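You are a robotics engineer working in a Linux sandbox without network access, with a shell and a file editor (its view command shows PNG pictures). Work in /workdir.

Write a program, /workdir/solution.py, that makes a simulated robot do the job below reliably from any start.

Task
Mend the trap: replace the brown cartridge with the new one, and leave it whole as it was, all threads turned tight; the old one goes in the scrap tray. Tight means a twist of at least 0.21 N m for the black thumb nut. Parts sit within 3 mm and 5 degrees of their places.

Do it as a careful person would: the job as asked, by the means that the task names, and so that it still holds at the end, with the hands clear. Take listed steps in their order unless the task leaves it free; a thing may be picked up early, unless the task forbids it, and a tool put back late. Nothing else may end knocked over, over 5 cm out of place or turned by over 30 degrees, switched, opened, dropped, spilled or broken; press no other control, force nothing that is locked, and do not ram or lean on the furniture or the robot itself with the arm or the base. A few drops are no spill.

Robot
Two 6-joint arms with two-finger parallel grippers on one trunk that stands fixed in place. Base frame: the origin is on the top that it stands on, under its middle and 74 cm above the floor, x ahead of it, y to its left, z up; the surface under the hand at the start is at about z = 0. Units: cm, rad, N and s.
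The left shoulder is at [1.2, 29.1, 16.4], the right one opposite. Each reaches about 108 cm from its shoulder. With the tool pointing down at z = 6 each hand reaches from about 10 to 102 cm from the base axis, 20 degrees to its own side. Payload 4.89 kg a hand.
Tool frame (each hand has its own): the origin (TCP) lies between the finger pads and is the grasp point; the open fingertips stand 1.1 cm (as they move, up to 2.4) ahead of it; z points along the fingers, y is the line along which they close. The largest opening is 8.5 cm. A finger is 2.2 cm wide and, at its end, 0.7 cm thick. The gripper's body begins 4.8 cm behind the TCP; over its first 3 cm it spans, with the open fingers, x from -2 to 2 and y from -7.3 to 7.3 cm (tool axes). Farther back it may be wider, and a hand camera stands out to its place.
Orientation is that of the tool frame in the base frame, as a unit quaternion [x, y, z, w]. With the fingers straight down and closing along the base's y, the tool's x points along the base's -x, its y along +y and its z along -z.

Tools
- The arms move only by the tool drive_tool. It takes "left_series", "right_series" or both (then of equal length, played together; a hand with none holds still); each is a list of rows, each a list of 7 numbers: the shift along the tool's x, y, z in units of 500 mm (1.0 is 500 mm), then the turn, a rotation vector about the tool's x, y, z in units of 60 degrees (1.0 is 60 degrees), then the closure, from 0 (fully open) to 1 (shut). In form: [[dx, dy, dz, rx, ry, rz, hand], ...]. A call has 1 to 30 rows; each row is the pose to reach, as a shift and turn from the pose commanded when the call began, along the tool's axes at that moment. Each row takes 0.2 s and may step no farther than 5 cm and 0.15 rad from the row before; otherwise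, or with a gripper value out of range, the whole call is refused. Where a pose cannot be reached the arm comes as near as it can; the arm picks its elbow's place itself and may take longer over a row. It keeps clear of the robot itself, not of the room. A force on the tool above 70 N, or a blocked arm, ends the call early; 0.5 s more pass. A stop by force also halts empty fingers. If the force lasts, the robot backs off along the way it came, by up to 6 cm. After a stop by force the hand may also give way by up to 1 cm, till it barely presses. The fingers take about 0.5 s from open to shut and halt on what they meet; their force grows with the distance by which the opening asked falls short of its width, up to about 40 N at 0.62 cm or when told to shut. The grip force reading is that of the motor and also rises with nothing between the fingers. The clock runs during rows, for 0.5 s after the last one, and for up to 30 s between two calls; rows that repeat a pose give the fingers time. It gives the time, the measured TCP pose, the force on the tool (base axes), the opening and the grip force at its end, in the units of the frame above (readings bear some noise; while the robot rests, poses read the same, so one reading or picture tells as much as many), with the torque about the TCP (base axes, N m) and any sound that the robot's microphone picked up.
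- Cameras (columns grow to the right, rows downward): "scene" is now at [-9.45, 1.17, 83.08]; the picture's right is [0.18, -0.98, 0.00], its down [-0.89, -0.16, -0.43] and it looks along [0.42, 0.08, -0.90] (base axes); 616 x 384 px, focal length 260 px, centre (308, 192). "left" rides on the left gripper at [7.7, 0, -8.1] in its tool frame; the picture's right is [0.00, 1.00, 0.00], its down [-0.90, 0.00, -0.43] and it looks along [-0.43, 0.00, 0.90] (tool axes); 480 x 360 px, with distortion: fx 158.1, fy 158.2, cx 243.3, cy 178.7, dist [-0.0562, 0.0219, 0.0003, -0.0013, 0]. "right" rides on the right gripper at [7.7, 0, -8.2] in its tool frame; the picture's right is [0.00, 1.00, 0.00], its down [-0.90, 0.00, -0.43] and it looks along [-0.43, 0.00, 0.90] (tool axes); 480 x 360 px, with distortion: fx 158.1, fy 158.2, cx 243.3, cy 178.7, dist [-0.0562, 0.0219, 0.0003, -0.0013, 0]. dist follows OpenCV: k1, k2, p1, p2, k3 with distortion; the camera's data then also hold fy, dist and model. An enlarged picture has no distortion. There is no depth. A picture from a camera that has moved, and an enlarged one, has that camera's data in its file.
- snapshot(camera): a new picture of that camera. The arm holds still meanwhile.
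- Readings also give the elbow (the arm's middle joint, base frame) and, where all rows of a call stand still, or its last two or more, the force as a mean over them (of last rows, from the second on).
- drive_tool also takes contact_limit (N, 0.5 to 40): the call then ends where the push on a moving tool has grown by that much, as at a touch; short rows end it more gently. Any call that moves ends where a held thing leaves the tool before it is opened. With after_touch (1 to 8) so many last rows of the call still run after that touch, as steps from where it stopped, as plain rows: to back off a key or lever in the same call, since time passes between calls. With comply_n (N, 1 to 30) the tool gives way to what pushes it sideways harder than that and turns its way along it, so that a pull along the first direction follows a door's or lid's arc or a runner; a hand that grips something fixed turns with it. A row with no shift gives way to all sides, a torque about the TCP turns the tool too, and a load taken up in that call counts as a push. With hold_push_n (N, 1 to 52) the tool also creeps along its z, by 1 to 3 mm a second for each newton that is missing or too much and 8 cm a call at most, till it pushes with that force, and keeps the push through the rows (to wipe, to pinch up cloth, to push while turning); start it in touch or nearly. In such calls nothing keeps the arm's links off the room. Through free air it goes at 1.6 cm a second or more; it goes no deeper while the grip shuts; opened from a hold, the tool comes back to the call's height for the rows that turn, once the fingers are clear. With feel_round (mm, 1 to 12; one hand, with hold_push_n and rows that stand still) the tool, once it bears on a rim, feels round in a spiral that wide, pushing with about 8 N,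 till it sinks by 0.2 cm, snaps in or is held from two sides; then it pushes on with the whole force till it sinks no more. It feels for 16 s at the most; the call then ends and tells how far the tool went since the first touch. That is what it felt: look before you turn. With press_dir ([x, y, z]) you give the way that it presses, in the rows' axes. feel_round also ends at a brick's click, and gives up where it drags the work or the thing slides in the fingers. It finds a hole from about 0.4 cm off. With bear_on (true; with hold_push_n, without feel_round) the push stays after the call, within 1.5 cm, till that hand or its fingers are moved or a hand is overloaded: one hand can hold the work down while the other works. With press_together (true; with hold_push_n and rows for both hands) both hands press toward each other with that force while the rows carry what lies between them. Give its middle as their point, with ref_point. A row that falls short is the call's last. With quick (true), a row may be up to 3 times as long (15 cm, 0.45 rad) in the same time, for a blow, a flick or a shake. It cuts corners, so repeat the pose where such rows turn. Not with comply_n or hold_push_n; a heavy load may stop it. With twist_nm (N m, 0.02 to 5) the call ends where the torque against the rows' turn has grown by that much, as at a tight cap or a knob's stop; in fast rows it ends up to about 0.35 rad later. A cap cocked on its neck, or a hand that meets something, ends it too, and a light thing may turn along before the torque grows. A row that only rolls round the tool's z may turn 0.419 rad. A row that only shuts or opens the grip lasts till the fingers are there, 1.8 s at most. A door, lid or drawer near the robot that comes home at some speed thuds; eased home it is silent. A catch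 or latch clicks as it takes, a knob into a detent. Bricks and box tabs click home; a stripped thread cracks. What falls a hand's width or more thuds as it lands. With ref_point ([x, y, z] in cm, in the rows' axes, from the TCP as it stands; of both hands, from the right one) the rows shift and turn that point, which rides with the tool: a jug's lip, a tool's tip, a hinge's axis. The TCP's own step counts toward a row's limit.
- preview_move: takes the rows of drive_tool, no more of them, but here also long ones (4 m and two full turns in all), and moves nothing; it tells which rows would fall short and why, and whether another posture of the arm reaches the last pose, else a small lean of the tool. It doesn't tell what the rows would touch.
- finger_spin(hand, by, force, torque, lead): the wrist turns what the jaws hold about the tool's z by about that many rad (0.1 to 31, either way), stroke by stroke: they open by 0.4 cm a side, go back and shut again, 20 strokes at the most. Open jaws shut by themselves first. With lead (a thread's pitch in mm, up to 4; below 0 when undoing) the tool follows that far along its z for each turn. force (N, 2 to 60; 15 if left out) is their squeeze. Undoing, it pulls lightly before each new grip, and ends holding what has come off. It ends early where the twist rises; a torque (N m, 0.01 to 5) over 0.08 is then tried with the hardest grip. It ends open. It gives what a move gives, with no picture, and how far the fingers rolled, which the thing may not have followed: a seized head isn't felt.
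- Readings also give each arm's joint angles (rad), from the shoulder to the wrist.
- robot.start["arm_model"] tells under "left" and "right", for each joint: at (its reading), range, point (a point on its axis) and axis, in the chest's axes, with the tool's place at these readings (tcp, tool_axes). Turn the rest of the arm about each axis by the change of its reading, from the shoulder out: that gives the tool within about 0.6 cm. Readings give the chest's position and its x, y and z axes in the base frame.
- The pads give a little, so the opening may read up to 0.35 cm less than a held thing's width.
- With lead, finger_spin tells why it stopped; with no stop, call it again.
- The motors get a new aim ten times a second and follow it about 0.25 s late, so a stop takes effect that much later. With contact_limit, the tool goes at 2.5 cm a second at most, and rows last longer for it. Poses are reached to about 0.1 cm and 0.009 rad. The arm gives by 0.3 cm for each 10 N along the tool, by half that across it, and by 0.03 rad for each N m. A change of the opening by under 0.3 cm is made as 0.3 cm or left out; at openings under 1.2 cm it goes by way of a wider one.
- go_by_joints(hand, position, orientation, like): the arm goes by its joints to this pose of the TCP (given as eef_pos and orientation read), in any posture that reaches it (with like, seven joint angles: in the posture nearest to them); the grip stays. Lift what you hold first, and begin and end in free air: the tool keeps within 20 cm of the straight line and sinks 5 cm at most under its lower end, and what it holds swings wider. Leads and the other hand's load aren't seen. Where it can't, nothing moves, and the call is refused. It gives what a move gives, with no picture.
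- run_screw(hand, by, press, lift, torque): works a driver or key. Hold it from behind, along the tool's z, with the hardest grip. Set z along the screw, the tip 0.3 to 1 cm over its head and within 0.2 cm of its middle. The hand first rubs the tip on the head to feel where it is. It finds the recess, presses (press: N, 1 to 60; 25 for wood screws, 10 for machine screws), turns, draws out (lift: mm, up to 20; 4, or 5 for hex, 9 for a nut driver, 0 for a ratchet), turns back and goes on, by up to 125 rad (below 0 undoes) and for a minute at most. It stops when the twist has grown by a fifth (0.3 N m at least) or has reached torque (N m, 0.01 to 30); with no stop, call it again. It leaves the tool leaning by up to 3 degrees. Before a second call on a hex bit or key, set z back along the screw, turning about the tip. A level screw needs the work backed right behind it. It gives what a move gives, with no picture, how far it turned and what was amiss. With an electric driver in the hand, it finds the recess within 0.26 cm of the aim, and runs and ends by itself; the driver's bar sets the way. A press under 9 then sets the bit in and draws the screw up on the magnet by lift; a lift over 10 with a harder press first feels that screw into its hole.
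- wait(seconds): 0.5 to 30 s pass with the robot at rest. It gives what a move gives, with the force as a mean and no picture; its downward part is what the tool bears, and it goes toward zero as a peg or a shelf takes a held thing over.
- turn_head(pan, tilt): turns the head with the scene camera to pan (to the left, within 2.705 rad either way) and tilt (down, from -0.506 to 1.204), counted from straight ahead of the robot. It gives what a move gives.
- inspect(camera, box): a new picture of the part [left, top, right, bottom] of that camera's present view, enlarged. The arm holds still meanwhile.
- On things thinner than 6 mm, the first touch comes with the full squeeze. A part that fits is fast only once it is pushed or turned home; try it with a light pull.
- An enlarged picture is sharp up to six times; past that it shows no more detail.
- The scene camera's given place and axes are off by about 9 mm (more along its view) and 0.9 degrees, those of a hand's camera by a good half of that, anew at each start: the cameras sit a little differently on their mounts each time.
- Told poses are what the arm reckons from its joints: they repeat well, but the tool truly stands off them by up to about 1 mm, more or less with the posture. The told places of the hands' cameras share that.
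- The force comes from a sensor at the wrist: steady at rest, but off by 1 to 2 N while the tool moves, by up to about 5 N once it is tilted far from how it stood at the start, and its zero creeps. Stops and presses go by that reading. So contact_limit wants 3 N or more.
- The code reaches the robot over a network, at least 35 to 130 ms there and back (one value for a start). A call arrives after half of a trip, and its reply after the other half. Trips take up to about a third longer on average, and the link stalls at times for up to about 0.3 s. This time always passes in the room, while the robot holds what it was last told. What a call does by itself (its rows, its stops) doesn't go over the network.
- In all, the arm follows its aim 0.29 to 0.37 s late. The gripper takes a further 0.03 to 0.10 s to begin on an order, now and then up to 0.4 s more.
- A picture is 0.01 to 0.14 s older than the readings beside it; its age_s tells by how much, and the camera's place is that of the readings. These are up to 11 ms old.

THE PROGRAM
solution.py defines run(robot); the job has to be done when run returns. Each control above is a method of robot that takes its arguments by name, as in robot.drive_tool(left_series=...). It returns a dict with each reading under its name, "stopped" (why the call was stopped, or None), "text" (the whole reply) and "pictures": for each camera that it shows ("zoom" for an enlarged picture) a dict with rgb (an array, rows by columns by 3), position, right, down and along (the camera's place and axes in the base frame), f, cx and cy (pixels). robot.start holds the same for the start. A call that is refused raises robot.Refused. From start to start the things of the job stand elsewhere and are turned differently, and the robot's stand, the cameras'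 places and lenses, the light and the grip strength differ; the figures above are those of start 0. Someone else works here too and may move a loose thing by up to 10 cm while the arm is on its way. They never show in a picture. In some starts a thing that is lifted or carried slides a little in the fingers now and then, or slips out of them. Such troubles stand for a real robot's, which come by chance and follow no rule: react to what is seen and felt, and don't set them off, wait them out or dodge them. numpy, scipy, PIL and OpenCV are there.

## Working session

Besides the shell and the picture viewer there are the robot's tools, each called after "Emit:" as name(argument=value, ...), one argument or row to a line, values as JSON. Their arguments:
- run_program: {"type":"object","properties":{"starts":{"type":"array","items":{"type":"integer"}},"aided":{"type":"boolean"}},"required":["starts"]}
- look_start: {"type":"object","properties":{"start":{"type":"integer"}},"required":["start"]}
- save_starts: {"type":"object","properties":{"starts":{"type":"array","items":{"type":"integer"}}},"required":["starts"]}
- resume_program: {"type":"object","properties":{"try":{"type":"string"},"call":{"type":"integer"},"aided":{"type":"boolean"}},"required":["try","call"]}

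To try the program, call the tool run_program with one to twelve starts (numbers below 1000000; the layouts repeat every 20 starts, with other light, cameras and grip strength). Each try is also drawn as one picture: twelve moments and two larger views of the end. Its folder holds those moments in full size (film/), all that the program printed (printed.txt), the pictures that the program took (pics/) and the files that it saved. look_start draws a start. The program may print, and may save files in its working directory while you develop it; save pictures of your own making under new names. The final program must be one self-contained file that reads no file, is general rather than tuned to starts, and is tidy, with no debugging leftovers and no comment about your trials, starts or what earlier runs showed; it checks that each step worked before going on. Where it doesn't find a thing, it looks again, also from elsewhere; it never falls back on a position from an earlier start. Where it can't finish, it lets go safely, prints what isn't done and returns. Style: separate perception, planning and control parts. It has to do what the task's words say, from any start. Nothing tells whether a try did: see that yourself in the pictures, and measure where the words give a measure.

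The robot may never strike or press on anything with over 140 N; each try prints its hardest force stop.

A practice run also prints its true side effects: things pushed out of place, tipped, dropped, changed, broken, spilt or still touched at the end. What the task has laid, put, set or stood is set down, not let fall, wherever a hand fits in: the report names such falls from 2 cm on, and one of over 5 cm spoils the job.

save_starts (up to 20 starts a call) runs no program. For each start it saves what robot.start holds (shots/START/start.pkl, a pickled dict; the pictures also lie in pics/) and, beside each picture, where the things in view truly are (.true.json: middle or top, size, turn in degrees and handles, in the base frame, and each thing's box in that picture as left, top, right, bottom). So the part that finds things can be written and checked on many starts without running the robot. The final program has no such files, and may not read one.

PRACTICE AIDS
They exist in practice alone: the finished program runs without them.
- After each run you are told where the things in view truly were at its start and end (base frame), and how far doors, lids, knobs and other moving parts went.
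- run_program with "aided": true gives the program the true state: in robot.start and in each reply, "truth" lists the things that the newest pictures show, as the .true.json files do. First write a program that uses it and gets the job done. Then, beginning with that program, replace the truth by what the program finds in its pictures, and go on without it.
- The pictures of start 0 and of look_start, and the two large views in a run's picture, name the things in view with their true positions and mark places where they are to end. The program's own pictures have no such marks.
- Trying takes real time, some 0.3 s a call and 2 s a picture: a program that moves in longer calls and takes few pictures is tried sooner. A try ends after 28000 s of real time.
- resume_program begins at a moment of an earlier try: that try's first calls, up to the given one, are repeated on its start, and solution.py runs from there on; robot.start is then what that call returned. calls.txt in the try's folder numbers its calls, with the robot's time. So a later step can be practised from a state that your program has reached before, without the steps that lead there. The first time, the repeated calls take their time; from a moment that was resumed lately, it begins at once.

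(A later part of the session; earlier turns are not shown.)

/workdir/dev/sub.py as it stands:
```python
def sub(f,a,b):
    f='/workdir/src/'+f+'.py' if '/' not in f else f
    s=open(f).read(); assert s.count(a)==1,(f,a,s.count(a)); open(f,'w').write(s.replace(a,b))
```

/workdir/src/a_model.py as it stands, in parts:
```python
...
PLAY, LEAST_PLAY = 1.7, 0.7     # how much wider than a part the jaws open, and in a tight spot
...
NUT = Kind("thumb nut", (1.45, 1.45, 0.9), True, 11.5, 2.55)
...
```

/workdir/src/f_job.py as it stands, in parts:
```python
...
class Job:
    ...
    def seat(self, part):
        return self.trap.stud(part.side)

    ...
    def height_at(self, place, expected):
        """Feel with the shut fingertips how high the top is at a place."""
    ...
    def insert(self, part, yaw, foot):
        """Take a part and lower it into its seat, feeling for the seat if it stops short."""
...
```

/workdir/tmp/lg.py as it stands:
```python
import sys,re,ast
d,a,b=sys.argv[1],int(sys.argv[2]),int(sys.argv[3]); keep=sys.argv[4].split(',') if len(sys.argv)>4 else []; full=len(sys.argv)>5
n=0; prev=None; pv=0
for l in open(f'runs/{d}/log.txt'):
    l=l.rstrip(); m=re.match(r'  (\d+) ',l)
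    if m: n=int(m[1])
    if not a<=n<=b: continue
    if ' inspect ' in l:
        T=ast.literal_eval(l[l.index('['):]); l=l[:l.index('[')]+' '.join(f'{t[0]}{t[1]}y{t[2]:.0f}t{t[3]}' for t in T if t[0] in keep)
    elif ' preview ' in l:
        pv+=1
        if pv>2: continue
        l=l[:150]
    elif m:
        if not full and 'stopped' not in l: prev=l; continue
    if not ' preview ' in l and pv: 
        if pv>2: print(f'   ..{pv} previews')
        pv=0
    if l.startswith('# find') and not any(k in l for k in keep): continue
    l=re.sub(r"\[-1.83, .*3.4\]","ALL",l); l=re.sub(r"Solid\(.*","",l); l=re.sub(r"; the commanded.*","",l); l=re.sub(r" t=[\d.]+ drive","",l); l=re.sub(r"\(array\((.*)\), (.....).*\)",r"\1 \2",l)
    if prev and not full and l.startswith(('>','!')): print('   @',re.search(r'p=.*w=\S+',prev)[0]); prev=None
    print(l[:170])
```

```bash
cd /workdir && cat src/f_job.py
```

```text
# ======================================================================================
# The job
# ======================================================================================

LEFT_REST, RIGHT_ASIDE = np.array([50.0, 36.0, 44.0]), np.array([46.0, -30.0, 38.0])
WORKPLACE, WORK_REACH = np.array([28.0, 0.0, 0.0]), 42.0     # the bench in front of the robot
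HIGH, LOOKOUT, OVERVIEW = 34.0, 26.0, 21.0                   # heights of the grasp point
LIKELY, PLAIN = 0.40, 0.65      # the merit at which a sighting counts, and at which it is beyond doubt
TIGHT, FIRM = 0.21, 0.6         # the twist that a nut has to bear, and the one that it is given
SLACK, PUSH = 1.75, 0.06        # the turn that frees a nut from the tilted bar, and a step in tightening
ATTEMPTS = 8


@dataclass(eq=False)
class Part:
    """A part and where it is: on the trap, lying about, in the hand, or lost if none of these."""
    kind: Kind
    side: int = 0               # which stud a nut belongs on
    foot: float = None          # the height of its foot while it is on the trap
    solid: Solid = None         # its pose while it lies about
    held: Solid = None          # its pose about the grasp point, at yaw 0, while it is in the hand
    lean: float = 0.0           # the hand's lean at which it has that pose
    place: np.ndarray = None    # where it was last known to be
    yaw: float = None           # the hand's yaw when it last held the part
    threaded: bool = False
    lead: float = 0.0           # the turn by which a nut that came out too slack goes ahead of the other

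    @property
    def fitted(self):
        return self.foot is not None

    @property
    def parked(self):
        return self.solid is not None and self.solid.upright and self.solid.foot < 0.1

    def forget(self, place):
        self.foot = self.solid = self.held = self.yaw = None
        self.place, self.lean, self.threaded = place, 0.0, False


class Job:
    def __init__(self, robot):
        self.robot = robot
        self.hand, self.left = Hand(robot, "right"), Hand(robot, "left")
        self.eyes = Eyes(robot, self.hand)
        self.nuts = [Part(NUT, side, NUT.seat) for side in (-1, 1)]
        self.bar, self.hood, self.old = (Part(kind, 0, kind.seat) for kind in (BAR, HOOD, OLD))
        self.new = Part(NEW)
        self.parts = [*self.nuts, self.bar, self.hood, self.old, self.new]
        self.trap = self.tray = self.bench = None
        self.failed_grips = []
        self.doubted = []       # places where a part was sighted but did not show from close by
        self.easy_yaw = 0.0     # the yaw in the middle of the wrist's range over the trap

    def steps(self):
        first, second = self.nuts
        return [("find the trap", self.survey),
                ("take off the first nut", lambda: self.lay_aside(first)),
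                ("take off the second nut", lambda: self.lay_aside(second)),
                ("take off the clamp bar", lambda: self.lay_aside(self.bar)),
                ("take off the hood", lambda: self.lay_aside(self.hood)),
                ("put the brown cartridge in the scrap tray", self.scrap),
                ("fit the new cartridge", lambda: self.fit(self.new)),
                ("fit the hood", lambda: self.fit(self.hood)),
                ("fit the clamp bar", lambda: self.fit(self.bar)),
                ("put on the second nut", lambda: self.start_nut(second)),
                ("put on the first nut", lambda: self.start_nut(first)),
                ("turn both nuts tight", self.fasten),
                ("check the trap and the scrap tray", self.check)]

    # ---- What stands where ------------------------------------------------------------

    @property
    def carried(self):
        return next((part for part in self.parts if part.held is not None), None)

    def seat(self, part):
        return self.trap.stud(part.side)

    def solids(self, without=None):
        parts = [part.kind.standing(self.seat(part), part.foot, self.trap.yaw) if part.fitted else part.solid
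                 for part in self.parts if part is not without]
        return self.trap.base() + self.trap.posts() + [solid for solid in parts if solid is not None]

    def room(self, without=None):
        return self.bench.including(self.solids(without), self.tray)

    def supports(self):
        """The level tops, besides the bench, on which a fallen part may have come to rest."""
        tray = self.tray
        floor = [box(*TRAY_HALF, 0.0, TRAY_FLOOR, tray.centre, heading(tray.axes[:, 0]))] if tray else []
        plate, _, body = self.trap.base()
        return floor + [plate, body]

    def survey(self):
        hand = self.hand
        self.left.move(at(self.left.aim, max(self.left.aim[2], HIGH)), 0.0)
        self.left.move(LEFT_REST, 0.0)
        hand.move(at(hand.aim, max(hand.aim[2], HIGH)), 0.0)
        for pan, tilt in ((0.0, 1.15), (0.5, 1.0), (-0.5, 1.0)):
            if apart(hand.aim, RIGHT_ASIDE) > 10:
                hand.move(RIGHT_ASIDE, 0.0)
            self.eyes.turn_head(pan, tilt)
            centre = spin(pan) @ WORKPLACE
            scene = self.eyes.from_head(centre, 0.66 * WORK_REACH)
            rough = [calibrate([scene], trap, np.full(6, 1e-5), [0.8, 0.8, 0.1])[1:]
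                     for trap in spot_traps(scene, centre, WORK_REACH)]
            rough = [trap for trap, share in sorted(rough, key=lambda entry: -entry[1]) if share > 0.8]
            if any(self.measure_trap(trap) for trap in rough[:2]):
                break
        else:
            raise Setback("the trap is not in sight")
        for part in self.parts:
            part.place = self.seat(part)
        self.eyes.scene_mount = calibrate([scene], self.trap, SCENE_MOUNT_ERROR, [1e-4] * 3)[0]
        self.tray = find_tray(scene, centre, WORK_REACH) or self.tray
        self.sight(self.new, scene, self.trap.place, WORK_REACH)
        if not self.search(self.new):
            raise Setback("the new cartridge is not to be found")
        known = self.solids() + ([self.tray] if self.tray else [])
        self.bench = Room.from_bare(*bare_bench(scene, centre, WORK_REACH, known)).including([TRUNK])

    def measure_trap(self, rough):
        """Look at the trap from all round, and fit its pose and the hand camera's mount."""
        hand, eyes = self.hand, self.eyes
        hand.jaws(FULL_OPENING)
        hand.move(at(hand.aim, max(hand.aim[2], HIGH)), hand.yaw)
        hand.move(at(rough.place, HIGH), rough.yaw - np.pi / 2)
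        hand.move(at(rough.place, 26.0))
        eyes.hand_mount = np.zeros(6)
        views = [eyes.from_hand(at(rough.place, 7.0), 13.0)]
        _, trap, share = calibrate(views, rough, np.full(6, 1e-5), [1.5, 1.5, 0.05])
        if share < 0.6:
            return False
        for quarter, along, across in ((-2, 0, 0), (-1, -4, -3), (-1, 4, -3), (0, 0, 0), (1, 0, 0)):
            hand.move(None, trap.yaw + quarter * np.pi / 2)
            hand.move(at(trap.place + spin(trap.yaw) @ (along, across, 0), 19.0))
            views.append(eyes.from_hand(at(trap.place, 9.0), 8.5))
        mount, trap, share = calibrate(views, trap, HAND_MOUNT_ERROR, [0.7, 0.7, 0.03])
        if share < 0.75:
            return False
        eyes.hand_mount, self.trap, self.easy_yaw = mount, trap, np.mean(hand.roll_range())
        return True

    def sighting(self, part, view, place, reach):
        """The best (merit, pose) of a part within reach of a place in a view."""
        places = resting_places(self.bench, self.supports(), place, reach)
        poses = part.kind.rest_poses()[:None if self.bench else 1]      # at first all things stand
        return find_part(view, part.kind, places, poses, self.solids(part))

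    def sight(self, part, view, place, reach):
        """Note where a part is if a view shows it within reach of a place. Returns whether it does."""
        merit, solid = self.sighting(part, view, place, 1.5)
        if merit < PLAIN and reach > 1.5:
            merit, solid = fittest([(merit, solid), self.sighting(part, view, place, reach)])
        found = merit > PLAIN or (merit > LIKELY and not self.doubtful(solid.centre))
        if found:
            part.solid, part.place = solid, solid.centre
        return found

    def confirm(self, part):
        """Look from close by whether a part is where it was sighted."""
        found = self.sight(part, self.eyes.from_hand(part.place, max(part.kind.half) + 3.0), part.place, 1.5)
        if not found:
            self.doubted.append(part.place)
        return found

    def doubtful(self, place):
        return sum(apart(place, other) < 1.0 for other in self.doubted) >= 3

    def refresh(self, view):
        """Note in passing whether any part that lies about has been moved."""
        for part in self.parts:
            known = part.solid
            if known is not None and view.takes_in(known, self.solids(part)):
                if self.sight(part, view, known.centre, 12.0) and apart(part.place, known.centre) < 0.8:
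                    part.solid = known

    def views_round(self, place):
        """Views of a place from two sides, of the whole bench, and then of the bench bit by bit."""
        corners = [self.trap.place + (x, y, 0) for x in (8, -10) for y in (-14, 14)]
        for number, spot in enumerate([place, place] + corners + corners):
            yaw = self.easy_yaw + np.pi / 2 * (-1) ** (number + (number > 5))
            if number == 2:
                self.travel(RIGHT_ASIDE, 0.0, RIGHT_ASIDE[2])
                yield self.eyes.from_head(WORKPLACE, 0.66 * WORK_REACH), WORKPLACE, WORK_REACH
            for stand in (spot, (spot + self.trap.place) / 2):
                if self.can_go(at(stand, LOOKOUT), yaw):
                    self.travel(stand, yaw, LOOKOUT)
                    yield self.eyes.from_hand(at(spot, 2.0), 17.0), spot, 19.0
                    break

    def search(self, part):
        return any(self.sight(part, *look) for look in self.views_round(part.place))

    def feel_for(self, part):
        """Feel whether a part is at its place on the trap, seated or not."""
        kind = part.kind
        if any(other.fitted and other.side == part.side and other.kind.seat >= kind.seat for other in self.parts):
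            return False
        self.travel(self.seat(part), self.trap_yaw(), TRAP_TOP + kind.height + TIP + 1.0)
        foot = self.height_at(self.seat(part), kind.seat + kind.height) - kind.height
        part.foot = foot if foot > kind.seat - 0.3 else None
        return part.fitted

    def locate(self, part):
        """Find a part whose place is not known, by sight or by touch, whichever is likelier first."""
        if part.fitted or part.solid is not None:
            return
        ways = [self.search, self.feel_for]
        if apart(part.place, self.seat(part)) < 1.5:
            ways.reverse()
        if not any(way(part) for way in ways):
            raise Setback(f"the {part.kind.name} is not to be found")

    # ---- Moving about -----------------------------------------------------------------

    def rise(self, z):
        if self.hand.aim[2] < z - 0.05:
            self.hand.move(at(self.hand.aim, z), step=2.5)

    def straighten(self, z):
        """Go up and stand the hand upright; where it cannot stand so, over the trap."""
        hand = self.hand
        self.rise(z)
        if hand.lean:
            if self.trap and not hand.reaches([(hand.aim, hand.yaw, 0.0)]):
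                hand.move(at(self.trap.place, hand.aim[2]))
            hand.move(lean=0.0)

    def travel(self, position, yaw, z=None):
        """Go to above a position, high enough for the hand and its load to pass over the trap.
        A wide turn is made at the end of the way that is farther from the trap."""
        hand, load = self.hand, self.carried
        z = z or TRAP_TOP + 0.5 + (load.kind.slide - load.held.foot if load else TIP + 1.5)
        self.straighten(z)
        there = at(position, hand.aim[2])
        if abs(yaw - hand.yaw) > 0.8:
            early = float(np.clip(yaw, *hand.roll_range()))
            if (load and apart(there, self.trap.place) < apart(hand.aim, self.trap.place)
                    and hand.reaches([(hand.aim, early, 0.0), (there, yaw, 0.0)])):
                hand.move(None, early)
            else:
                hand.move(there, hand.yaw + np.clip(yaw - hand.yaw, -0.8, 0.8))
                hand.move(None, yaw)
        if apart(hand.aim, there) + abs(yaw - hand.yaw) > 1e-3:
            hand.move(there, yaw)
        if hand.aim[2] > z + 0.05:
            hand.move(at(position, z))

    def can_go(self, position, yaw, margin=0.5, slanted=()):
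        """Whether the arm gets over a position and down to it, with a margin to all sides, and on
        to some leant poses and up from them."""
        hand = self.hand
        top = max(hand.aim[2], OVERVIEW, position[2])
        stops = [at(position, z) for z in np.linspace(top, position[2], 5)]
        stops += [at(position, z) + margin * spin(angle)[:, 0]
                  for z in ((top + position[2]) / 2, position[2]) for angle in np.radians([0, 90, 180, 270])]
        poses = [(at(hand.aim, top), hand.yaw, 0.0)] + [(stop, yaw, 0.0) for stop in stops]
        for point, _, lean in slanted:
            poses += [(point, yaw, lean / 2)] + [(at(point, z), yaw, lean) for z in np.linspace(point[2], top, 4)]
        return hand.reaches(poses)

    def choose(self, part, options):
        """The best of these grips of a part that is in reach, if there is any."""
        ranked = ranked_grips(self.room(part), options, self.failed_grips, self.hand.yaw, part.yaw)
        return next((grip for margin in (0.5, 0.0) for grip in ranked[:12]
                     if self.can_go(grip.position, grip.yaw, margin)), None)

    def trap_yaw(self):
        """The yaw at which the fingers close across the line of the studs."""
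        return float(min(aligned_yaws(self.trap.yaw), key=lambda yaw: abs(yaw - self.easy_yaw)))

    def height_at(self, place, expected):
        """Feel with the shut fingertips how high the top is at a place."""
        hand = self.hand
        self.rise(expected + TIP + 3.0)
        hand.jaws(0)
        hand.move(at(place, hand.aim[2]))
        hand.lower(expected + TIP - 0.6, limit=5)
        height = hand.position[2] - TIP
        self.rise(hand.aim[2] + 1.5)
        return height

    # ---- Picking up and setting down --------------------------------------------------

    def take(self, part):
        self.locate(part)
        if not part.fitted:
            self.fetch(part)
        elif part.kind is NUT:
            self.unscrew(part)
        else:
            self.lift_off(part)

    def pick(self, part, solid, position):
        """Come down on a part from just above it, and grip it."""
        hand = self.hand
        hand.move(at(position, hand.aim[2]))
        hand.settle()
        part.forget(position)
        if hand.lower(position[2], limit=5, slow=0):
            hand.move(hand.aim + 0.2 * UP)
< truncated lines 306-409 >
... BAR.standing(part.place + 1.8 * hand.aim_axes[:, 1], 0.0, hand.yaw)
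        part.place = part.solid.centre

    def set_down(self, position, yaw):
        """Leave the carried part on the bench; if it is not upright, a quarter turn nearer to that."""
        part = self.carried
        tip = to_be_tipped(part.held) and not part.lean
        self.release(position, yaw)
        if not part.solid.upright and part.kind is BAR:
            self.knock_flat(part)
        elif tip:
            self.grip_aslant(part)
            self.release(*self.parking_spot(part))
        self.withdraw(OVERVIEW if self.hand.lean else part.solid.top + TIP + 2)

    def free_spot(self, part, room, booked):
        """The best pose in reach for setting a part down, if there is any."""
        held = part.held or part.kind.standing((0, 0), -part.kind.hang)
        spots = islice(parking_spots(room, booked, part.kind, held, part.lean, self.trap.place), 120)
        return next((spot for spot in spots
                     if self.can_go(*spot, 1.5, slanted_poses(held, part.lean, *spot))), None)

    def parking_spot(self, part):
        """Where to set a part down, if possible leaving room for those that are yet to come off."""
        room = self.room(part).including([self.tray] if self.tray else [])
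        booked = [drum(4.5, 0.0, 1.0, self.new.place)] if self.new.solid is not None else []
        for other in (self.hood, self.bar):
            spot = other is not part and other.fitted and self.old.fitted and self.free_spot(other, room, booked)
            booked += [finger_room(other.kind, *spot)] if spot else []
        spot = self.free_spot(part, room, booked) or self.free_spot(part, room, [])
        if spot is None:
            raise Setback(f"there is no room for the {part.kind.name}")
        return spot

    def lay_aside(self, part):
        """Bring a part from wherever it is to stand on a free spot of the bench."""
        self.locate(part)
        if part.fitted:
            self.travel(self.seat(part), self.trap_yaw(), OVERVIEW)
            self.refresh(self.eyes.from_hand(self.trap.place, 22.0))
            spot = self.parking_spot(part)
            self.take(part)
            self.set_down(*spot)
        elif not part.parked:
            self.take_upright(part)
            self.set_down(*self.parking_spot(part))

    def take_upright(self, part):
        """Get a part into the hand by its middle and the right way up."""
        self.locate(part)
        if part.fitted:
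            self.lay_aside(part)
        for _ in range(6):
            self.fetch(part)
            if part.held.upright and apart(part.held.centre, (0, 0)) < 0.5:
                return
            self.set_down(*self.parking_spot(part))
        raise Setback(f"the {part.kind.name} does not stand up")

    def tray_spot(self):
        held, yaws = self.old.held, aligned_yaws(heading(self.tray.axes[:, 0]), np.pi / 2)
        for x, y in ((0, 0), (0, -1), (1, -1), (-1, -1), (1, 0), (-1, 0), (0, 1), (1, 1), (-1, 1)):
            position = at(self.tray.to_base(np.array([4.0 * x, 2.0 * y, 0])), TRAY_FLOOR - held.foot)
            grip = self.choose(self.old, [Grip(position, float(yaw), opening_for(held)) for yaw in yaws])
            if grip:
                return position, grip.yaw
        raise Setback("the scrap tray is out of reach")

    def sight_tray(self, view, place, reach):
        tray = find_tray(view, place, reach + TRAY_HALF[0])
        self.tray = tray or self.tray
        return tray is not None

    def scrap(self):
        if not self.tray and not any(self.sight_tray(*look) for look in self.views_round(self.trap.place)):
            raise Setback("the scrap tray is not to be found")
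        self.take(self.old)
        for _ in range(3):
            position, yaw = self.tray_spot()
            self.travel(position, yaw)
            place = self.tray.centre
            self.sight_tray(self.eyes.from_hand(place, 18.0), place, 14.0)
            if apart(self.tray.centre, place) < 1.0:
                break
        self.release(position, yaw)
        self.withdraw(self.old.solid.top + TIP + 2)

    # ---- Fitting parts ----------------------------------------------------------------

    def captive(self):
        """Whether the held part is stopped to both sides, as in its seat."""
        sideways = 0.35 * self.hand.aim_axes[:, 1]
        return self.hand.pull(sideways) + self.hand.pull(-sideways) > 5.0

    def insert(self, part, yaw, foot):
        """Take a part and lower it into its seat, feeling for the seat if it stops short."""
        hand, kind, place = self.hand, part.kind, self.seat(part)
        self.take_upright(part)
        self.travel(place, yaw)
        hand.settle()
        if not hand.lower(foot + kind.hang - 0.4, limit=5, slow=3.5):
            raise Setback(f"the {kind.name} met nothing")
        if hand.position[2] > foot + kind.hang + 0.15:
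            hand.feel_in()
            hand.glide(hand.aim + 0.25 * UP)
            if apart(hand.position, place) > 0.7 or not self.captive():
                raise Setback(f"the {kind.name} did not go into its seat")

    def fit(self, part):
        kind = part.kind
        self.insert(part, self.trap_yaw(), kind.seat)
        self.hand.jaws(kind.opening)
        part.foot, part.place, part.held = kind.seat, self.trap.place, None
        top = kind.seat + kind.height
        if abs(self.height_at(self.trap.place, top) - top) > 0.3:
            part.forget(self.trap.place)
            raise Setback(f"the {kind.name} does not sit right")

    # ---- The nuts ---------------------------------------------------------------------

    def grip_nut(self, nut, by):
        """Grip a nut on its stud, with the wrist set so that it can turn it by so much. Where that
        allows, the fingers go where they last were on it, so that the grip itself does not twist it."""
        hand, position = self.hand, at(self.seat(nut), nut.foot + NUT.hang)
        there = apart(hand.aim, position) < 0.5 and hand.aim[2] < position[2] + 1.0
        low, high = hand.roll_range()
        if there and hand.held_width and low - 0.1 < hand.yaw + by < high + 0.1:
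            return
        hand.jaws(NUT.opening)
        if not there:
            self.travel(position, np.clip(hand.yaw, self.easy_yaw - 2.2, self.easy_yaw + 2.2))
            low, high = hand.roll_range()
        yaw = stroke_start(hand.yaw, low - min(by, 0), high - max(by, 0), nut.yaw)
        if abs(yaw - hand.yaw) > 0.005:
            hand.move(None, yaw)
        blocked = not there and hand.lower(position[2], limit=5, slow=0)
        if not blocked and np.abs(hand.position - position).max() > 0.1:
            hand.resync(hand.yaw)
            hand.move(position)
        if blocked or not hand.grip(NUT.width + 0.05):
            nut.forget(position)
            raise Setback("the fingers did not get hold of the nut")

    def turn_nut(self, nut, by, **manner):
        """Turn a nut (anticlockwise, which undoes it, if above 0). Returns why it stopped, if it did."""
        self.grip_nut(nut, by)
        start = self.hand.yaw
        stopped = self.hand.roll(start + by, THREAD_PITCH, **manner)
        risen = (self.hand.yaw - start) * THREAD_PITCH / (2 * np.pi)
        nut.foot, nut.yaw = float(np.clip(nut.foot + risen, NUT.seat, THREAD_START)), self.hand.yaw
        return stopped

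    def on_thread(self):
        return self.hand.pull(0.3 * UP) > 4.0

    def unscrew(self, nut):
        hand = self.hand
        for _ in range(12):
            self.turn_nut(nut, 2 * STROKE)
            if nut.foot > THREAD_START - 1.5 * THREAD_PITCH and not self.on_thread():
                if not hand.glide(hand.aim + 1.5 * UP, step=0.25, contact_limit=8):
                    nut.forget(hand.aim)
                    nut.held = NUT.standing((0, 0), -NUT.hang)
                    return
        raise Setback("the nut does not come off")

    def start_nut(self, nut):
        """Set a nut on its stud and turn it until it has caught the thread."""
        hand = self.hand
        if nut.threaded:
            return
        self.insert(nut, self.easy_yaw + 2.0, THREAD_START)
        hand.glide(hand.aim - 0.12 * UP)
        hand.roll(hand.roll_range()[0], THREAD_PITCH, twist_nm=0.2)
        nut.held = None
        for _ in range(3):
            nut.foot = THREAD_START - 0.05
            self.grip_nut(nut, -2 * STROKE)
            hand.glide(hand.aim - 0.1 * UP)
            if self.turn_nut(nut, -2 * STROKE, twist_nm=0.2):
                raise Setback("the nut sits askew on its thread")
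            nut.threaded = self.on_thread()
            if nut.threaded:
                return
        raise Setback("the nut does not catch the thread")

    def run_down(self, nut):
        """Spin a nut down to a little above the bar."""
        while nut.foot > NUT.seat + 2.5 * THREAD_PITCH:
            if self.turn_nut(nut, -2 * STROKE, twist_nm=0.16):
                self.turn_nut(nut, SHORT_STROKE, step=0.1)
                return

    def snug(self, nut):
        """Turn a nut slowly until it begins to bear."""
        if not any(self.turn_nut(nut, -SHORT_STROKE, step=0.085, twist_nm=0.12) for _ in range(20)):
            nut.threaded = False
            raise Setback("the nut does not come to bear")
        nut.foot = NUT.seat

    def back_off(self, nut):
        """Undo a nut by two strokes. Returns whether it runs free; a jammed one slips in the fingers."""
        self.turn_nut(nut, 2 * STROKE)
        jammed = self.turn_nut(nut, 2 * STROKE, twist_nm=0.2)
        if jammed:
            nut.foot = NUT.seat
        return not jammed

    def level(self):
        """Bring both nuts to just above the level bar. The bar rocks on the hood, so each nut's
        seat is felt while the other nut stands two strokes above its own."""
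        first, second = self.nuts
        for nut in 2 * self.nuts:       # a jammed nut comes free once the other one is loose
            if nut.foot < NUT.seat + THREAD_PITCH:
                self.back_off(nut)
        for nut in self.nuts:
            self.run_down(nut)
        for nut, other in ((second, first), (first, second)):
            self.snug(nut)
            if not self.back_off(nut):
                self.turn_nut(other, 2 * STROKE)
                raise Setback("a nut has jammed")
        self.snug(second)
        self.turn_nut(second, SLACK - second.lead, step=0.1)
        for by in (-2 * STROKE, SLACK - first.lead - 2 * STROKE):
            self.turn_nut(first, by, twist_nm=0.16)

    def strain(self, nut, push, twist, count=11):
        """Turn a nut by small pushes until it resists with a twist. Returns whether it comes to that.
        The usual count takes in a whole flat of the nut, since the fingers slip early on a corner."""
        for _ in range(count):
            self.turn_nut(nut, push, step=0.6 * abs(push), rest=0)
            if -np.sign(push) * self.hand.twist > twist:
                return True
        return False

    def draw_up(self, twist):
        """Turn the nuts by turns, a little at a time, until each of them bears a twist."""
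        loose = self.nuts
        for _ in range(20):
            loose = [nut for nut in loose if not self.strain(nut, -PUSH, twist, 3)]
            if not loose:
                return
        raise Setback("the nuts do not get tight")

    def fasten(self):
        """Turn both nuts tight so that they share the load, and try whether each of them holds."""
        for nut in self.nuts:
            self.start_nut(nut)
        self.level()
        for nut in self.nuts:
            self.hand.jaws(NUT.opening)
            if abs(self.height_at(self.seat(nut), TRAP_TOP) - TRAP_TOP) > 0.3:
                nut.forget(self.seat(nut))
                raise Setback("a nut is not down on the bar")
        for twist in (0.7 * TIGHT, 1.4 * TIGHT, 1.8 * TIGHT):
            self.draw_up(twist)
        for nut in self.nuts:
            self.strain(nut, -PUSH, FIRM)
        for nut in self.nuts[::-1]:
            holds = self.strain(nut, PUSH, 1.3 * TIGHT)
            self.strain(nut, -PUSH, FIRM)
            if not holds:
                nut.lead = min(nut.lead + 0.4, SLACK)
                raise Setback("a nut comes undone too easily")

    # ---- Ending -----------------------------------------------------------------------

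    def check(self):
        """Look whether the trap is whole and the brown cartridge still lies in the tray."""
        old = self.old
        self.withdraw()
        self.travel(self.trap.place, self.trap_yaw() - np.pi / 2, OVERVIEW)
        if trap_support(self.eyes.from_hand(at(self.trap.place, 9.0), 8.5), self.trap, (4, 5, 6), 4) < 0.7:
            raise Setback("the trap does not look whole")
        for look in self.views_round(old.place):
            self.sight_tray(*look)
            if self.sight(old, *look):
                break
        else:
            raise Setback("the brown cartridge is not to be seen")
        if not self.tray.spans(old.place):
            self.scrap()

    def withdraw(self, z=OVERVIEW):
        """Let go of whatever the fingers rest on, go up and stand the hand upright."""
        hand = self.hand
        if hand.closure == 1 and hand.width > 0.5:
            hand.jaws(hand.width + 1.5)
        self.straighten(z)

    def recover(self):
        """After a setback, get the hand empty and clear."""
        hand, part = self.hand, self.carried
        hand.rest()
        hand.resync(hand.yaw)
        if part and not hand.held_width:
            part.forget(hand.position)
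        elif part:
            self.straighten(OVERVIEW)
            self.set_down(*self.parking_spot(part))
        self.withdraw()

    def attempt(self, step):
        """Do a step, trying again after setbacks. Returns the last setback if it never works."""
        trouble = None
        for _ in range(ATTEMPTS):
            try:
                if trouble:
                    self.recover()
                step()
                return None
            except (Setback, self.robot.Refused, *UNREADABLE) as setback:
                trouble = setback
        return trouble

    def put_down_here(self):
        """As a last resort, leave the carried part on whatever is under it."""
        part = self.carried
        if part:
            part.forget(self.hand.aim)
            self.hand.lower(TIP + 0.2)

    def let_go(self):
        """Put down what is still in the hand, and get the hand clear."""
        if self.carried and self.attempt(self.recover):
            self.attempt(self.put_down_here)
        self.attempt(lambda: self.withdraw(HIGH))


def run(robot):
    job = Job(robot)
    steps = job.steps()
    for number, (_, step) in enumerate(steps):
        trouble = job.attempt(step)
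        if trouble:
            print(f"Stopped: {trouble}. Not done: {'; '.join(name for name, _ in steps[number:])}.")
            break
    job.let_go()
```

```bash
cd /workdir && sed -n 300,412p src/f_job.py
```

```text
        hand = self.hand
        hand.move(at(position, hand.aim[2]))
        hand.settle()
        part.forget(position)
        if hand.lower(position[2], limit=5, slow=0):
            hand.move(hand.aim + 0.2 * UP)
        if hand.aim[2] > position[2] + 0.8 or not hand.grip(2 * solid.extent(hand.aim_axes[:, 1])):
            raise Setback(f"the fingers did not get hold of the {part.kind.name}")
        part.held, part.lean = solid.moved(-position).placed(0.0, -hand.yaw), hand.lean

    def lift_off(self, part):
        hand, kind = self.hand, part.kind
        self.travel(self.trap.place, self.trap_yaw())
        hand.jaws(FULL_OPENING)
        solid = kind.standing(self.trap.place, part.foot, self.trap.yaw)
        self.pick(part, solid, grasp_point(kind, solid))
        if hand.glide(hand.aim + 3.0 * UP, step=0.5, contact_limit=20):
            raise Setback(f"the {kind.name} sticks")

    def approach(self, part):
        """Get the hand just above a part that lies about, looking again on the way in case it has
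        been moved. Returns the grip for it, or nothing if it is not to be seen or got at. Where it
        is sighted time and again but does not show from close by, the fingers have to feel for it."""
        hand, kind = self.hand, part.kind
        for _ in range(5):
            place, grip = part.solid.centre, self.choose(part, grips(kind, part.solid))
            if grip is None:
                if self.bring_nearer(part):
                    continue
                return None
            hand.jaws(grip.opening)
            self.travel(grip.position, grip.yaw, OVERVIEW)
            view = self.eyes.from_hand(place, 14.0)
            self.refresh(view)
            seen = self.sight(part, view, place, 12.0)
            if apart(part.place, place) > 1.0:
                continue
            if hand.lower(part.solid.top + 6.0, slow=0):
                self.failed_grips.append(grip)
            elif self.confirm(part) or self.doubtful(part.place):
                exact = min(grips(kind, part.solid), key=grip.distance)
                if exact.distance(grip) < 1.5 and abs(exact.opening - grip.opening) < 0.1:
                    return exact
            elif not seen:
                return None
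        return None

    def bring_nearer(self, part):
        """Shift a part that the upright hand cannot get at to a free spot. Returns whether a leant grip does."""
        hand, room = self.hand, self.room(part)
        self.travel(self.trap.place, self.easy_yaw, OVERVIEW)
        options = leant_grips(room, part.kind, part.solid)
        for grip in ranked_grips(room, options, self.failed_grips, hand.yaw, None):
            way = [hand.aim, *np.linspace(at(grip.position, OVERVIEW), grip.position, 5)]
            if hand.reaches([(way[0], grip.yaw, 0.0)] + [(stop, grip.yaw, grip.lean) for stop in way]):
                hand.jaws(grip.opening)
                hand.move(None, grip.yaw)
                hand.move(lean=grip.lean)
                self.failed_grips.append(grip)
                self.pick(part, part.solid, grip.position)
                self.straighten(OVERVIEW)
                self.set_down(*self.parking_spot(part))
                return True
        return False

    def fetch(self, part):
        grip = self.approach(part)
        if grip is None:
            part.forget(part.place)
            raise Setback(f"the hand cannot get at the {part.kind.name}")
        if grip.yaw != self.hand.yaw:
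            self.hand.move(None, grip.yaw)
        self.failed_grips.append(grip)
        self.pick(part, part.solid, grip.position)
        self.failed_grips, self.doubted = [], []

    def release(self, position, yaw):
        """Lower the carried part until it rests, and let go of it."""
        hand, part = self.hand, self.carried
        self.travel(position, yaw, OVERVIEW if part.lean else None)
        if part.lean:
            hand.move(lean=part.lean)
        hand.lower(position[2] - 1.2)
        if hand.position[2] > position[2] + part.kind.slide:
            self.bench = self.bench.including([part.held.placed(hand.position, yaw)])
            raise Setback(f"something lies where the {part.kind.name} should go")
        hand.jaws(opening_for(part.held))
        solid, yaw = part.held.placed(at(hand.aim, position[2]), hand.yaw), None if part.lean else hand.yaw
        part.forget(solid.centre)
        part.solid, part.yaw = solid, yaw

    def grip_aslant(self, part):
        """Take the cylinder between the open fingers so that a quarter turn of the hand tips it."""
        hand = self.hand
        grip, first, second, held = tipping_grip(part.solid, hand.yaw)
        part.forget(part.place)
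        hand.move(at(hand.aim, max(hand.aim[2], grip[2]) + 1.0))
        hand.move(at(grip, hand.aim[2]), lean=first)
        if hand.lower(grip[2], limit=5) or not hand.grip(part.kind.width):
            raise Setback(f"the fingers did not get hold of the {part.kind.name}")
        part.held, part.lean = held, second
        self.straighten(OVERVIEW)

    def knock_flat(self, part):
        """Push the bar between the open fingers, which stands on its narrow side, over on its face."""
        hand = self.hand
        hand.jaws(6.5)
        hand.move(at(hand.aim, TIP + 1.6), step=0.5)
        hand.glide(hand.aim + 4.0 * hand.aim_axes[:, 1], step=0.3, contact_limit=8)
        part.solid = BAR.standing(part.place + 1.8 * hand.aim_axes[:, 1], 0.0, hand.yaw)
        part.place = part.solid.centre

    def set_down(self, position, yaw):
```

```bash
cd /workdir && cat src/a_model.py
```

```text
"""Mend the trap: swap the brown cartridge for the new one and screw the trap tight again.

The program has five parts: the shapes of the things, perception, planning, control and the job.
Lengths are in cm, angles in rad, forces in N and twists in N m.
"""
from dataclasses import dataclass, replace
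from itertools import islice, product

import cv2
import numpy as np
from scipy import ndimage
from scipy.optimize import least_squares
from scipy.spatial.transform import Rotation

# ======================================================================================
# Shapes
# ======================================================================================

UP = np.array([0.0, 0.0, 1.0])
FULL_OPENING = 8.5
PLAY, LEAST_PLAY = 1.7, 0.7     # how much wider than a part the jaws open, and in a tight spot


def spin(yaw):
    """The rotation matrix of a turn about the vertical."""
    c, s = np.cos(yaw), np.sin(yaw)
    return np.array([[c, -s, 0.0], [s, c, 0.0], [0.0, 0.0, 1.0]])


def turn_about(axis, angle):
    return Rotation.from_rotvec(angle * np.eye(3)[axis]).as_matrix()


def at(point, z):
    """The point moved up or down to the height z."""
    return np.array([point[0], point[1], z], float)


def apart(a, b):
    """The level distance between two points."""
    return float(np.hypot(a[0] - b[0], a[1] - b[1]))


def wrap(angle, period=2 * np.pi):
    return (angle + period / 2) % period - period / 2


@dataclass
class Solid:
    """A box, or a cylinder about its own z, with its place in the base frame."""
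    half: np.ndarray
    round: bool
    centre: np.ndarray
    axes: np.ndarray

    @property
    def upright(self):
        return self.axes[2, 2] > 0.9

    @property
    def lying(self):
        return abs(self.axes[2, 2]) < 0.1

    @property
    def top(self):
        return self.centre[2] + self.extent(UP)

    @property
    def foot(self):
        return self.centre[2] - self.extent(UP)

    @property
    def length_axis(self):
        """The direction of a lying cylinder's axis or of a box's length; a standing cylinder has none."""
        if not self.round:
            return self.axes[:, 0]
        return self.axes[:, 2] if self.lying else None

    def extent(self, direction):
        """How far it reaches from its centre in a direction."""
        x, y, z = np.abs(direction @ self.axes) * self.half
        return (np.hypot(x, y) if self.round else x + y) + z

    def spans(self, points):
        """Which points lie over or under this level box."""
        return (np.abs((points - self.centre) @ self.axes)[..., :2] < self.half[:2]).all(axis=-1)

    def contains(self, points):
        x, y, z = np.moveaxis(np.abs((points - self.centre) @ self.axes / self.half), -1, 0)
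        return np.maximum(np.hypot(x, y) if self.round else np.maximum(x, y), z) < 1

    def in_line_with(self, points, eye):
        """Which of these points close by it the eye sees before or behind it."""
        toward = (eye - self.centre) / np.linalg.norm(eye - self.centre)
        return self.contains(points[:, None] + np.arange(-3.0, 3.0, 0.3)[:, None] * toward).any(axis=1)

    def runs_into(self, other):
        """Whether the other solid reaches well into this one."""
        steps = np.linspace(-0.6, 0.6, 7)
        return other.contains(self.to_base(np.stack(np.meshgrid(steps, steps, steps), axis=-1) * self.half)).any()

    def moved(self, shift=(0, 0, 0), yaw=0.0):
        """Shifted, and turned about its own middle."""
        return Solid(self.half, self.round, self.centre + shift, spin(yaw) @ self.axes)

    def placed(self, origin, yaw):
        """Carried along with its frame, which is turned and then put at the origin."""
        return Solid(self.half, self.round, spin(yaw) @ self.centre + origin, spin(yaw) @ self.axes)

    def piece(self, radius, low, high):
        """The cylinder about the same axis between two heights above this one's foot end."""
        middle = self.to_base(((low + high) / 2 - self.half[2]) * UP)
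        return Solid(np.array([radius, radius, (high - low) / 2]), True, middle, self.axes)

    def to_base(self, points):
        return points @ self.axes.T + self.centre

    def corners(self):
        """Points whose convex hull is the solid."""
        if self.round:
            a = np.linspace(0, 2 * np.pi, 24, endpoint=False)
            flat = np.c_[np.cos(a), np.sin(a)]
        else:
            flat = np.array([[1, 1], [1, -1], [-1, -1], [-1, 1]])
        ends = [np.c_[flat, np.full(len(flat), z)] for z in (-1, 1)]
        return self.to_base(np.vstack(ends) * self.half)

    def edges(self, eye, spacing=0.25):
        """Points on the edges seen from the eye, the edges' directions there (both in the
        solid's own axes), and which of the points lie on its outline."""
        eye = (eye - self.centre) @ self.axes
        runs = self._round_edges(eye, spacing) if self.round else self._box_edges(eye, spacing)
        return (np.vstack([p for p, _, _ in runs]),
                np.vstack([np.broadcast_to(d, p.shape) for p, d, _ in runs]),
                np.concatenate([np.broadcast_to(o, len(p)) for p, _, o in runs]))

    def _round_edges(self, eye, spacing):
        radius, height = self.half[0], self.half[2]
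        a = np.linspace(0, 2 * np.pi, int(2 * np.pi * radius / spacing), endpoint=False)
        out, along = np.c_[np.cos(a), np.sin(a), 0 * a], np.c_[-np.sin(a), np.cos(a), 0 * a]
        side_seen = out @ eye > radius
        runs = []
        for end in (-1, 1):
            end_seen = end * eye[2] > height
            seen = side_seen | end_seen
            runs.append((radius * out[seen] + end * height * UP, along[seen],
                         (side_seen != end_seen)[seen]))
        distance = np.hypot(eye[0], eye[1])
        if distance > radius:
            steps = np.arange(spacing - height, height - spacing / 2, spacing)
            for side in (-1, 1):
                a = np.arctan2(eye[1], eye[0]) + side * np.arccos(radius / distance)
                runs.append((radius * spin(a)[:, 0] + np.outer(steps, UP), UP, True))
        return runs

    def _box_edges(self, eye, spacing):
        runs, unit = [], np.eye(3)
        for k in range(3):
            i, j = (k + 1) % 3, (k + 2) % 3
            count = max(1, int(2 * self.half[k] / spacing) - 1)
            steps = np.linspace(-self.half[k], self.half[k], count + 2)[1:-1]
            for si, sj in ((1, 1), (1, -1), (-1, 1), (-1, -1)):
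                first, second = si * eye[i] > self.half[i], sj * eye[j] > self.half[j]
                if first or second:
                    middle = si * self.half[i] * unit[i] + sj * self.half[j] * unit[j]
                    runs.append((middle + np.outer(steps, unit[k]), unit[k], first != second))
        return runs


def box(half_x, half_y, foot, top, place=(0, 0), yaw=0.0):
    return Solid(np.array([half_x, half_y, (top - foot) / 2]), False,
                 at(place, (foot + top) / 2), spin(yaw))


def drum(radius, foot, top, place=(0, 0)):
    return Solid(np.array([radius, radius, (top - foot) / 2]), True,
                 at(place, (foot + top) / 2), np.eye(3))


@dataclass(frozen=True)
class Kind:
    """A kind of loose part: its size, where it sits on the trap and how it is gripped."""
    name: str
    half: tuple      # half sizes, standing upright
    round: bool
    seat: float      # height of its foot on the trap
    hang: float      # how far its foot hangs under the grasp point

    @property
    def height(self):
        return 2 * self.half[2]

    @property
    def width(self):
        return 2 * self.half[1]

    @property
    def opening(self):
        return self.width + PLAY

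    @property
    def slide(self):
        """How far it may slide down in the fingers and still be held."""
        return max(1.5, self.half[2])

    def standing(self, place, foot=0.0, yaw=0.0):
        return Solid(np.array(self.half), self.round, at(place, foot + self.half[2]), spin(yaw))

    def rest_poses(self):
        """The ways in which it can come to rest at the origin, upright first."""
        half, quarter = np.array(self.half), np.pi / 2
        turns = [(0, 0.0), (0, np.pi), (1, quarter)] if self.round else [(0, 0.0), (0, quarter)]
        return [Solid(half, self.round, np.abs(axes[2]) @ half * UP, axes)
                for axes in (turn_about(*turn) for turn in turns)]


NUT = Kind("thumb nut", (1.45, 1.45, 0.9), True, 11.5, 2.55)
BAR = Kind("clamp bar", (5.8, 1.2, 0.6), False, 10.3, 2.55)
HOOD = Kind("hood", (2.9, 2.9, 3.5), True, 3.3, 6.0)
OLD = Kind("brown cartridge", (2.0, 2.0, 2.75), True, 3.3, 5.0)
NEW = Kind("new cartridge", (2.0, 2.0, 2.75), True, 3.3, 5.0)

STUD_OFFSET, STUD_TOP = 4.4, 12.8
THREAD_PITCH, THREAD_START = 0.125, 12.2    # a nut's foot is this high where the thread begins
TRAP_TOP = NUT.seat + NUT.height
# Pieces of a nut, each as its radius and from and to which height it reaches
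NUT_HEAD, NUT_COLLAR = (1.45, 0.55, 1.8), (0.9, 0.0, 0.55)
NUT_TOP, NUT_MOUTH = (0.95, 1.79, 1.8), (0.5, 1.79, 1.8)
BORE, BAR_HOLE = 0.9, 0.5                   # radii of the holes in a cartridge's foot and in the bar
HOOD_BAND = (2.9, 1.15)                     # radius and height of the blue band
RIBS = 24                                   # round a cartridge
TRAY_HALF, TRAY_FLOOR, TRAY_RIM = (8.5, 6.5), 0.4, 4.0


@dataclass
class Trap:
    """The trap's middle on the bench, and the direction of the line through its studs."""
    place: np.ndarray
    yaw: float

    def stud(self, side):
        return self.place + side * STUD_OFFSET * spin(self.yaw)[:, 0]

    def base(self):
        """Plate, ports and body."""
        return [box(8.6, 5.05, 0.0, 0.3, self.place, self.yaw),
                box(8.9, 1.7, 0.3, 3.9, self.place, self.yaw),
                box(5.62, 4.46, 0.3, 3.9, self.place, self.yaw)]

    def posts(self):
        """The studs, and the spigot that takes the cartridge."""
        return [drum(0.4, 3.9, STUD_TOP, self.stud(side)) for side in (-1, 1)] + [drum(0.7, 3.9, 5.0, self.place)]

    def whole(self):
        """The solids of the whole trap from the bottom up; the fourth encloses the hood."""
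        return self.base() + [drum(3.3, 3.9, BAR.seat, self.place).moved(yaw=self.yaw),
                              BAR.standing(self.place, BAR.seat, self.yaw),
                              NUT.standing(self.stud(-1), NUT.seat, self.yaw),
                              NUT.standing(self.stud(1), NUT.seat, self.yaw)]
```

```bash
cd /workdir && cat dev/slips3.py; cat dev/build.sh; python3 tmp/lg.py 035_start95 175 240 hood | head -60
```

```text
_glide = Hand.glide
def _glide2(self, position=None, yaw=None, lean=None, *a, **k):
    J = _spy.job; part = J.carried if hasattr(J, 'parts') else None
    if not hasattr(J, 'rng') and part:
        J.rng = np.random.default_rng(int(abs(J.robot.start['pictures']['scene']['rgb'][::7, ::7].astype(float).sum())) % 100000)
        J.left_cm = {J.parts[i]: J.rng.uniform(2, 32 if i > 3 else 64) for i in J.rng.choice(6, 3, replace=False, p=[.25, .25, .12, .14, .08, .16])}
    if part and self.held_width and position is not None and part in J.left_cm and 'hold_push_n' not in k:
        d = np.linalg.norm(position - self.aim)
        if d > J.left_cm[part] and d > 1.5:
            f = max(J.left_cm.pop(part), 0.1) / d
            stopped = _glide(self, self.aim + f * (position - self.aim), self.yaw + f * ((self.yaw if yaw is None else yaw) - self.yaw), self.lean + f * ((self.lean if lean is None else lean) - self.lean), *a, **k)
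            if stopped: return stopped
            _say('DROP', part.kind.name, np.round(self.aim, 1)); self.jaws(self.width + 1.0); self.jaws(0)
            raise Slipped(f'injected {part.kind.name[:5]} z{self.aim[2]:.0f}')
        J.left_cm[part] -= d
    return _glide(self, position, yaw, lean, *a, **k)
Hand.glide = _glide2
_steps = Job.steps
Job.steps = lambda self: _steps(self)[:-2]
_trace(Job, ['confirm', 'bring_nearer'], True)
#!/bin/bash
# build.sh [spy|final] [extra files]
cd /workdir; m=$1; shift
cat src/a_model.py src/b_see.py src/c_parts.py src/d_plan.py src/e_ctl.py src/f_job.py > solution.py
if [ "$m" != final ]; then cat dev/spy.py "$@" >> solution.py; fi
python3 -m py_compile solution.py && wc -l solution.py
   @ p=[28.4, -5.07, 12.33] j7=-0.87 w=5.81
> set_down [39.43, -5.03, 6.0] 2.36
> release [39.43, -5.03, 6.0] 2.36
DROP hood [28.4 -5.  21.2]
   @ p=[28.38, -5.11, 21.33] j7=-0.87 w=0.0
! SETBACK injected hood z21
> recover
   @ p=[28.38, -5.11, 21.33] j7=-0.87 w=0.0
> lay_aside hood
> feel_for hood
> search hood
  187 inspect right hood[28.5, -5.0, 6.8]y-94t0
# find hood 75 0.0  0.1s
# find hood 12586 0.18 [26.13, -9.83, 6.8] z[-0.21, -0.98, 0.0] err 5.39 tilt 0 2.7s
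  191 inspect right hood[28.5, -5.0, 6.8]y-94t0
# find hood 75 0.0  0.1s
# find hood 12586 0.15 [24.65, -21.07, 2.9] z[-1.0, -0.06, 0.0] err 16.53 tilt 0 2.5s
  195 inspect scene hood[28.5, -5.0, 6.8]y-94t0
# find hood 75 0.0  0.1s
# find hood 38470 0.32 [4.83, -0.08, 2.9] z[1.0, 0.0, 0.0] err 24.18 tilt 0 7.8s
  200 inspect right hood[28.5, -5.0, 6.8]y-94t0
# find hood 75 0.04 [36.81, -20.3, 3.5] z[0.0, 0.0, 1.0] err 17.41 tilt 0 0.1s
# find hood 9314 0.23 [24.41, -27.46, 2.9] z[-0.47, 0.88, 0.0] err 22.83 tilt 0 2.1s
  204 inspect right hood[28.5, -5.0, 6.8]y-94t0
# find hood 75 0.15 [35.01, 9.1, 2.9] z[0.04, 1.0, 0.0] err 15.53 tilt 0 0.1s
# find hood 11441 0.21 [33.73, 16.24, 3.3] z[-1.0, 0.0, 0.0] err 21.87 tilt 0 2.3s
  208 inspect right hood[28.5, -5.0, 6.8]y-94t0
# find hood 75 0.04 [19.78, -20.18, 2.9] z[-0.38, -0.93, 0.0] err 17.51 tilt 0 0.1s
# find hood 9367 0.26 [20.88, -29.48, 2.9] z[-0.89, 0.46, 0.0] err 25.64 tilt 0 2.3s
  212 inspect right hood[28.5, -5.0, 6.8]y-94t0
# find hood 75 0.07 [18.13, 7.73, 2.9] z[1.0, 0.07, 0.0] err 16.42 tilt 0 0.1s
# find hood 12314 0.24 [32.9, 16.67, 3.3] z[0.07, 1.0, 0.0] err 22.11 tilt 0 2.2s
  215 inspect right hood[28.5, -5.0, 6.8]y-94t0
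# find hood 75 0.08 [36.2, -18.1, 3.5] z[0.0, 0.0, 1.0] err 15.20 tilt 0 0.1s
# find hood 9314 0.26 [22.46, -27.72, 2.9] z[-0.93, 0.37, 0.0] err 23.51 tilt 0 1.8s
  219 inspect right hood[28.5, -5.0, 6.8]y-94t0
# find hood 75 0.09 [35.16, 8.05, 3.5] z[0.0, 0.0, 1.0] err 14.65 tilt 0 0.1s
# find hood 11441 0.24 [35.37, 22.06, 3.3] z[-1.0, 0.04, 0.0] err 27.92 tilt 0 2.0s
  223 inspect right hood[28.5, -5.0, 6.8]y-94t0
# find hood 75 0.05 [16.71, -17.89, 2.9] z[-0.07, 1.0, 0.0] err 17.47 tilt 0 0.2s
# find hood 9367 0.26 [24.27, -27.61, 2.9] z[0.93, 0.36, 0.0] err 23.01 tilt 0 1.9s
  227 inspect right hood[28.5, -5.0, 6.8]y-94t0
# find hood 75 0.05 [18.99, 7.5, 3.5] z[0.0, 0.0, 1.0] err 15.70 tilt 0 0.1s
# find hood 12314 0.32 [1.22, 5.55, 2.9] z[-0.07, 1.0, 0.0] err 29.24 tilt 0 2.4s
   @ p=[18.42, 9.03, 25.94] j7=-1.21 w=0.0
! SETBACK the hood is not to be found
> recover
   @ p=[18.42, 9.03, 25.93] j7=-1.21 w=0.0
> lay_aside hood
> feel_for hood
> search hood
  232 inspect right hood[28.5, -5.0, 6.8]y-94t0
# find hood 75 0.0  0.1s
# find hood 12586 0.19 [32.06, -10.43, 6.8] z[0.98, 0.18, 0.0] err 6.49 tilt 0 2.5s
  236 inspect right hood[28.5, -5.0, 6.8]y-94t0
# find hood 75 0.0  0.1s
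# find hood 12586 0.15 [24.71, -21.12, 2.9] z[-1.0, -0.06, 0.0] err 16.56 tilt 0 2.5s
  240 inspect scene hood[28.5, -5.0, 6.8]y-94t0
# find hood 75 0.0  0.1s
# find hood 38470 0.32 [4.83, -0.08, 2.9] z[1.0, 0.0, 0.0] err 24.18 tilt 0 8.0s
```

```bash
cd /workdir && cp -r src old/src035 && python3 - <<'E'
import sys; sys.path.insert(0,'dev')
from sub import sub
sub('src/a_model.py','''    @property
    def opening(self):
        return self.width + PLAY
''','''    @property
    def top(self):
        """The height of its top on the trap."""
        return self.seat + self.height

    @property
    def opening(self):
        return self.width + PLAY
''')
sub('src/a_model.py','TRAP_TOP = NUT.seat + NUT.height','TRAP_TOP = NUT.top')
sub('src/f_job.py','other.kind.seat >= kind.seat for other in self.parts','other.kind.top >= kind.top for other in self.parts')
sub('src/f_job.py','foot = self.height_at(self.seat(part), kind.seat + kind.height) - kind.height','foot = self.height_at(self.seat(part), kind.top) - kind.height')
sub('src/f_job.py','''        top = kind.seat + kind.height
        if abs(self.height_at(self.trap.place, top) - top) > 0.3:''','''        if abs(self.height_at(self.trap.place, kind.top) - kind.top) > 0.3:''')
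E
grep -n "seat + .*height" src/*.py; dev/build.sh spy dev/slips3.py
```

```text
src/a_model.py:200:        return self.seat + self.height
src/b_see.py:247:    patches = coloured_patches(view, place, reach, BAR.seat + BAR.height / 2, is_red)
2046 solution.py
```

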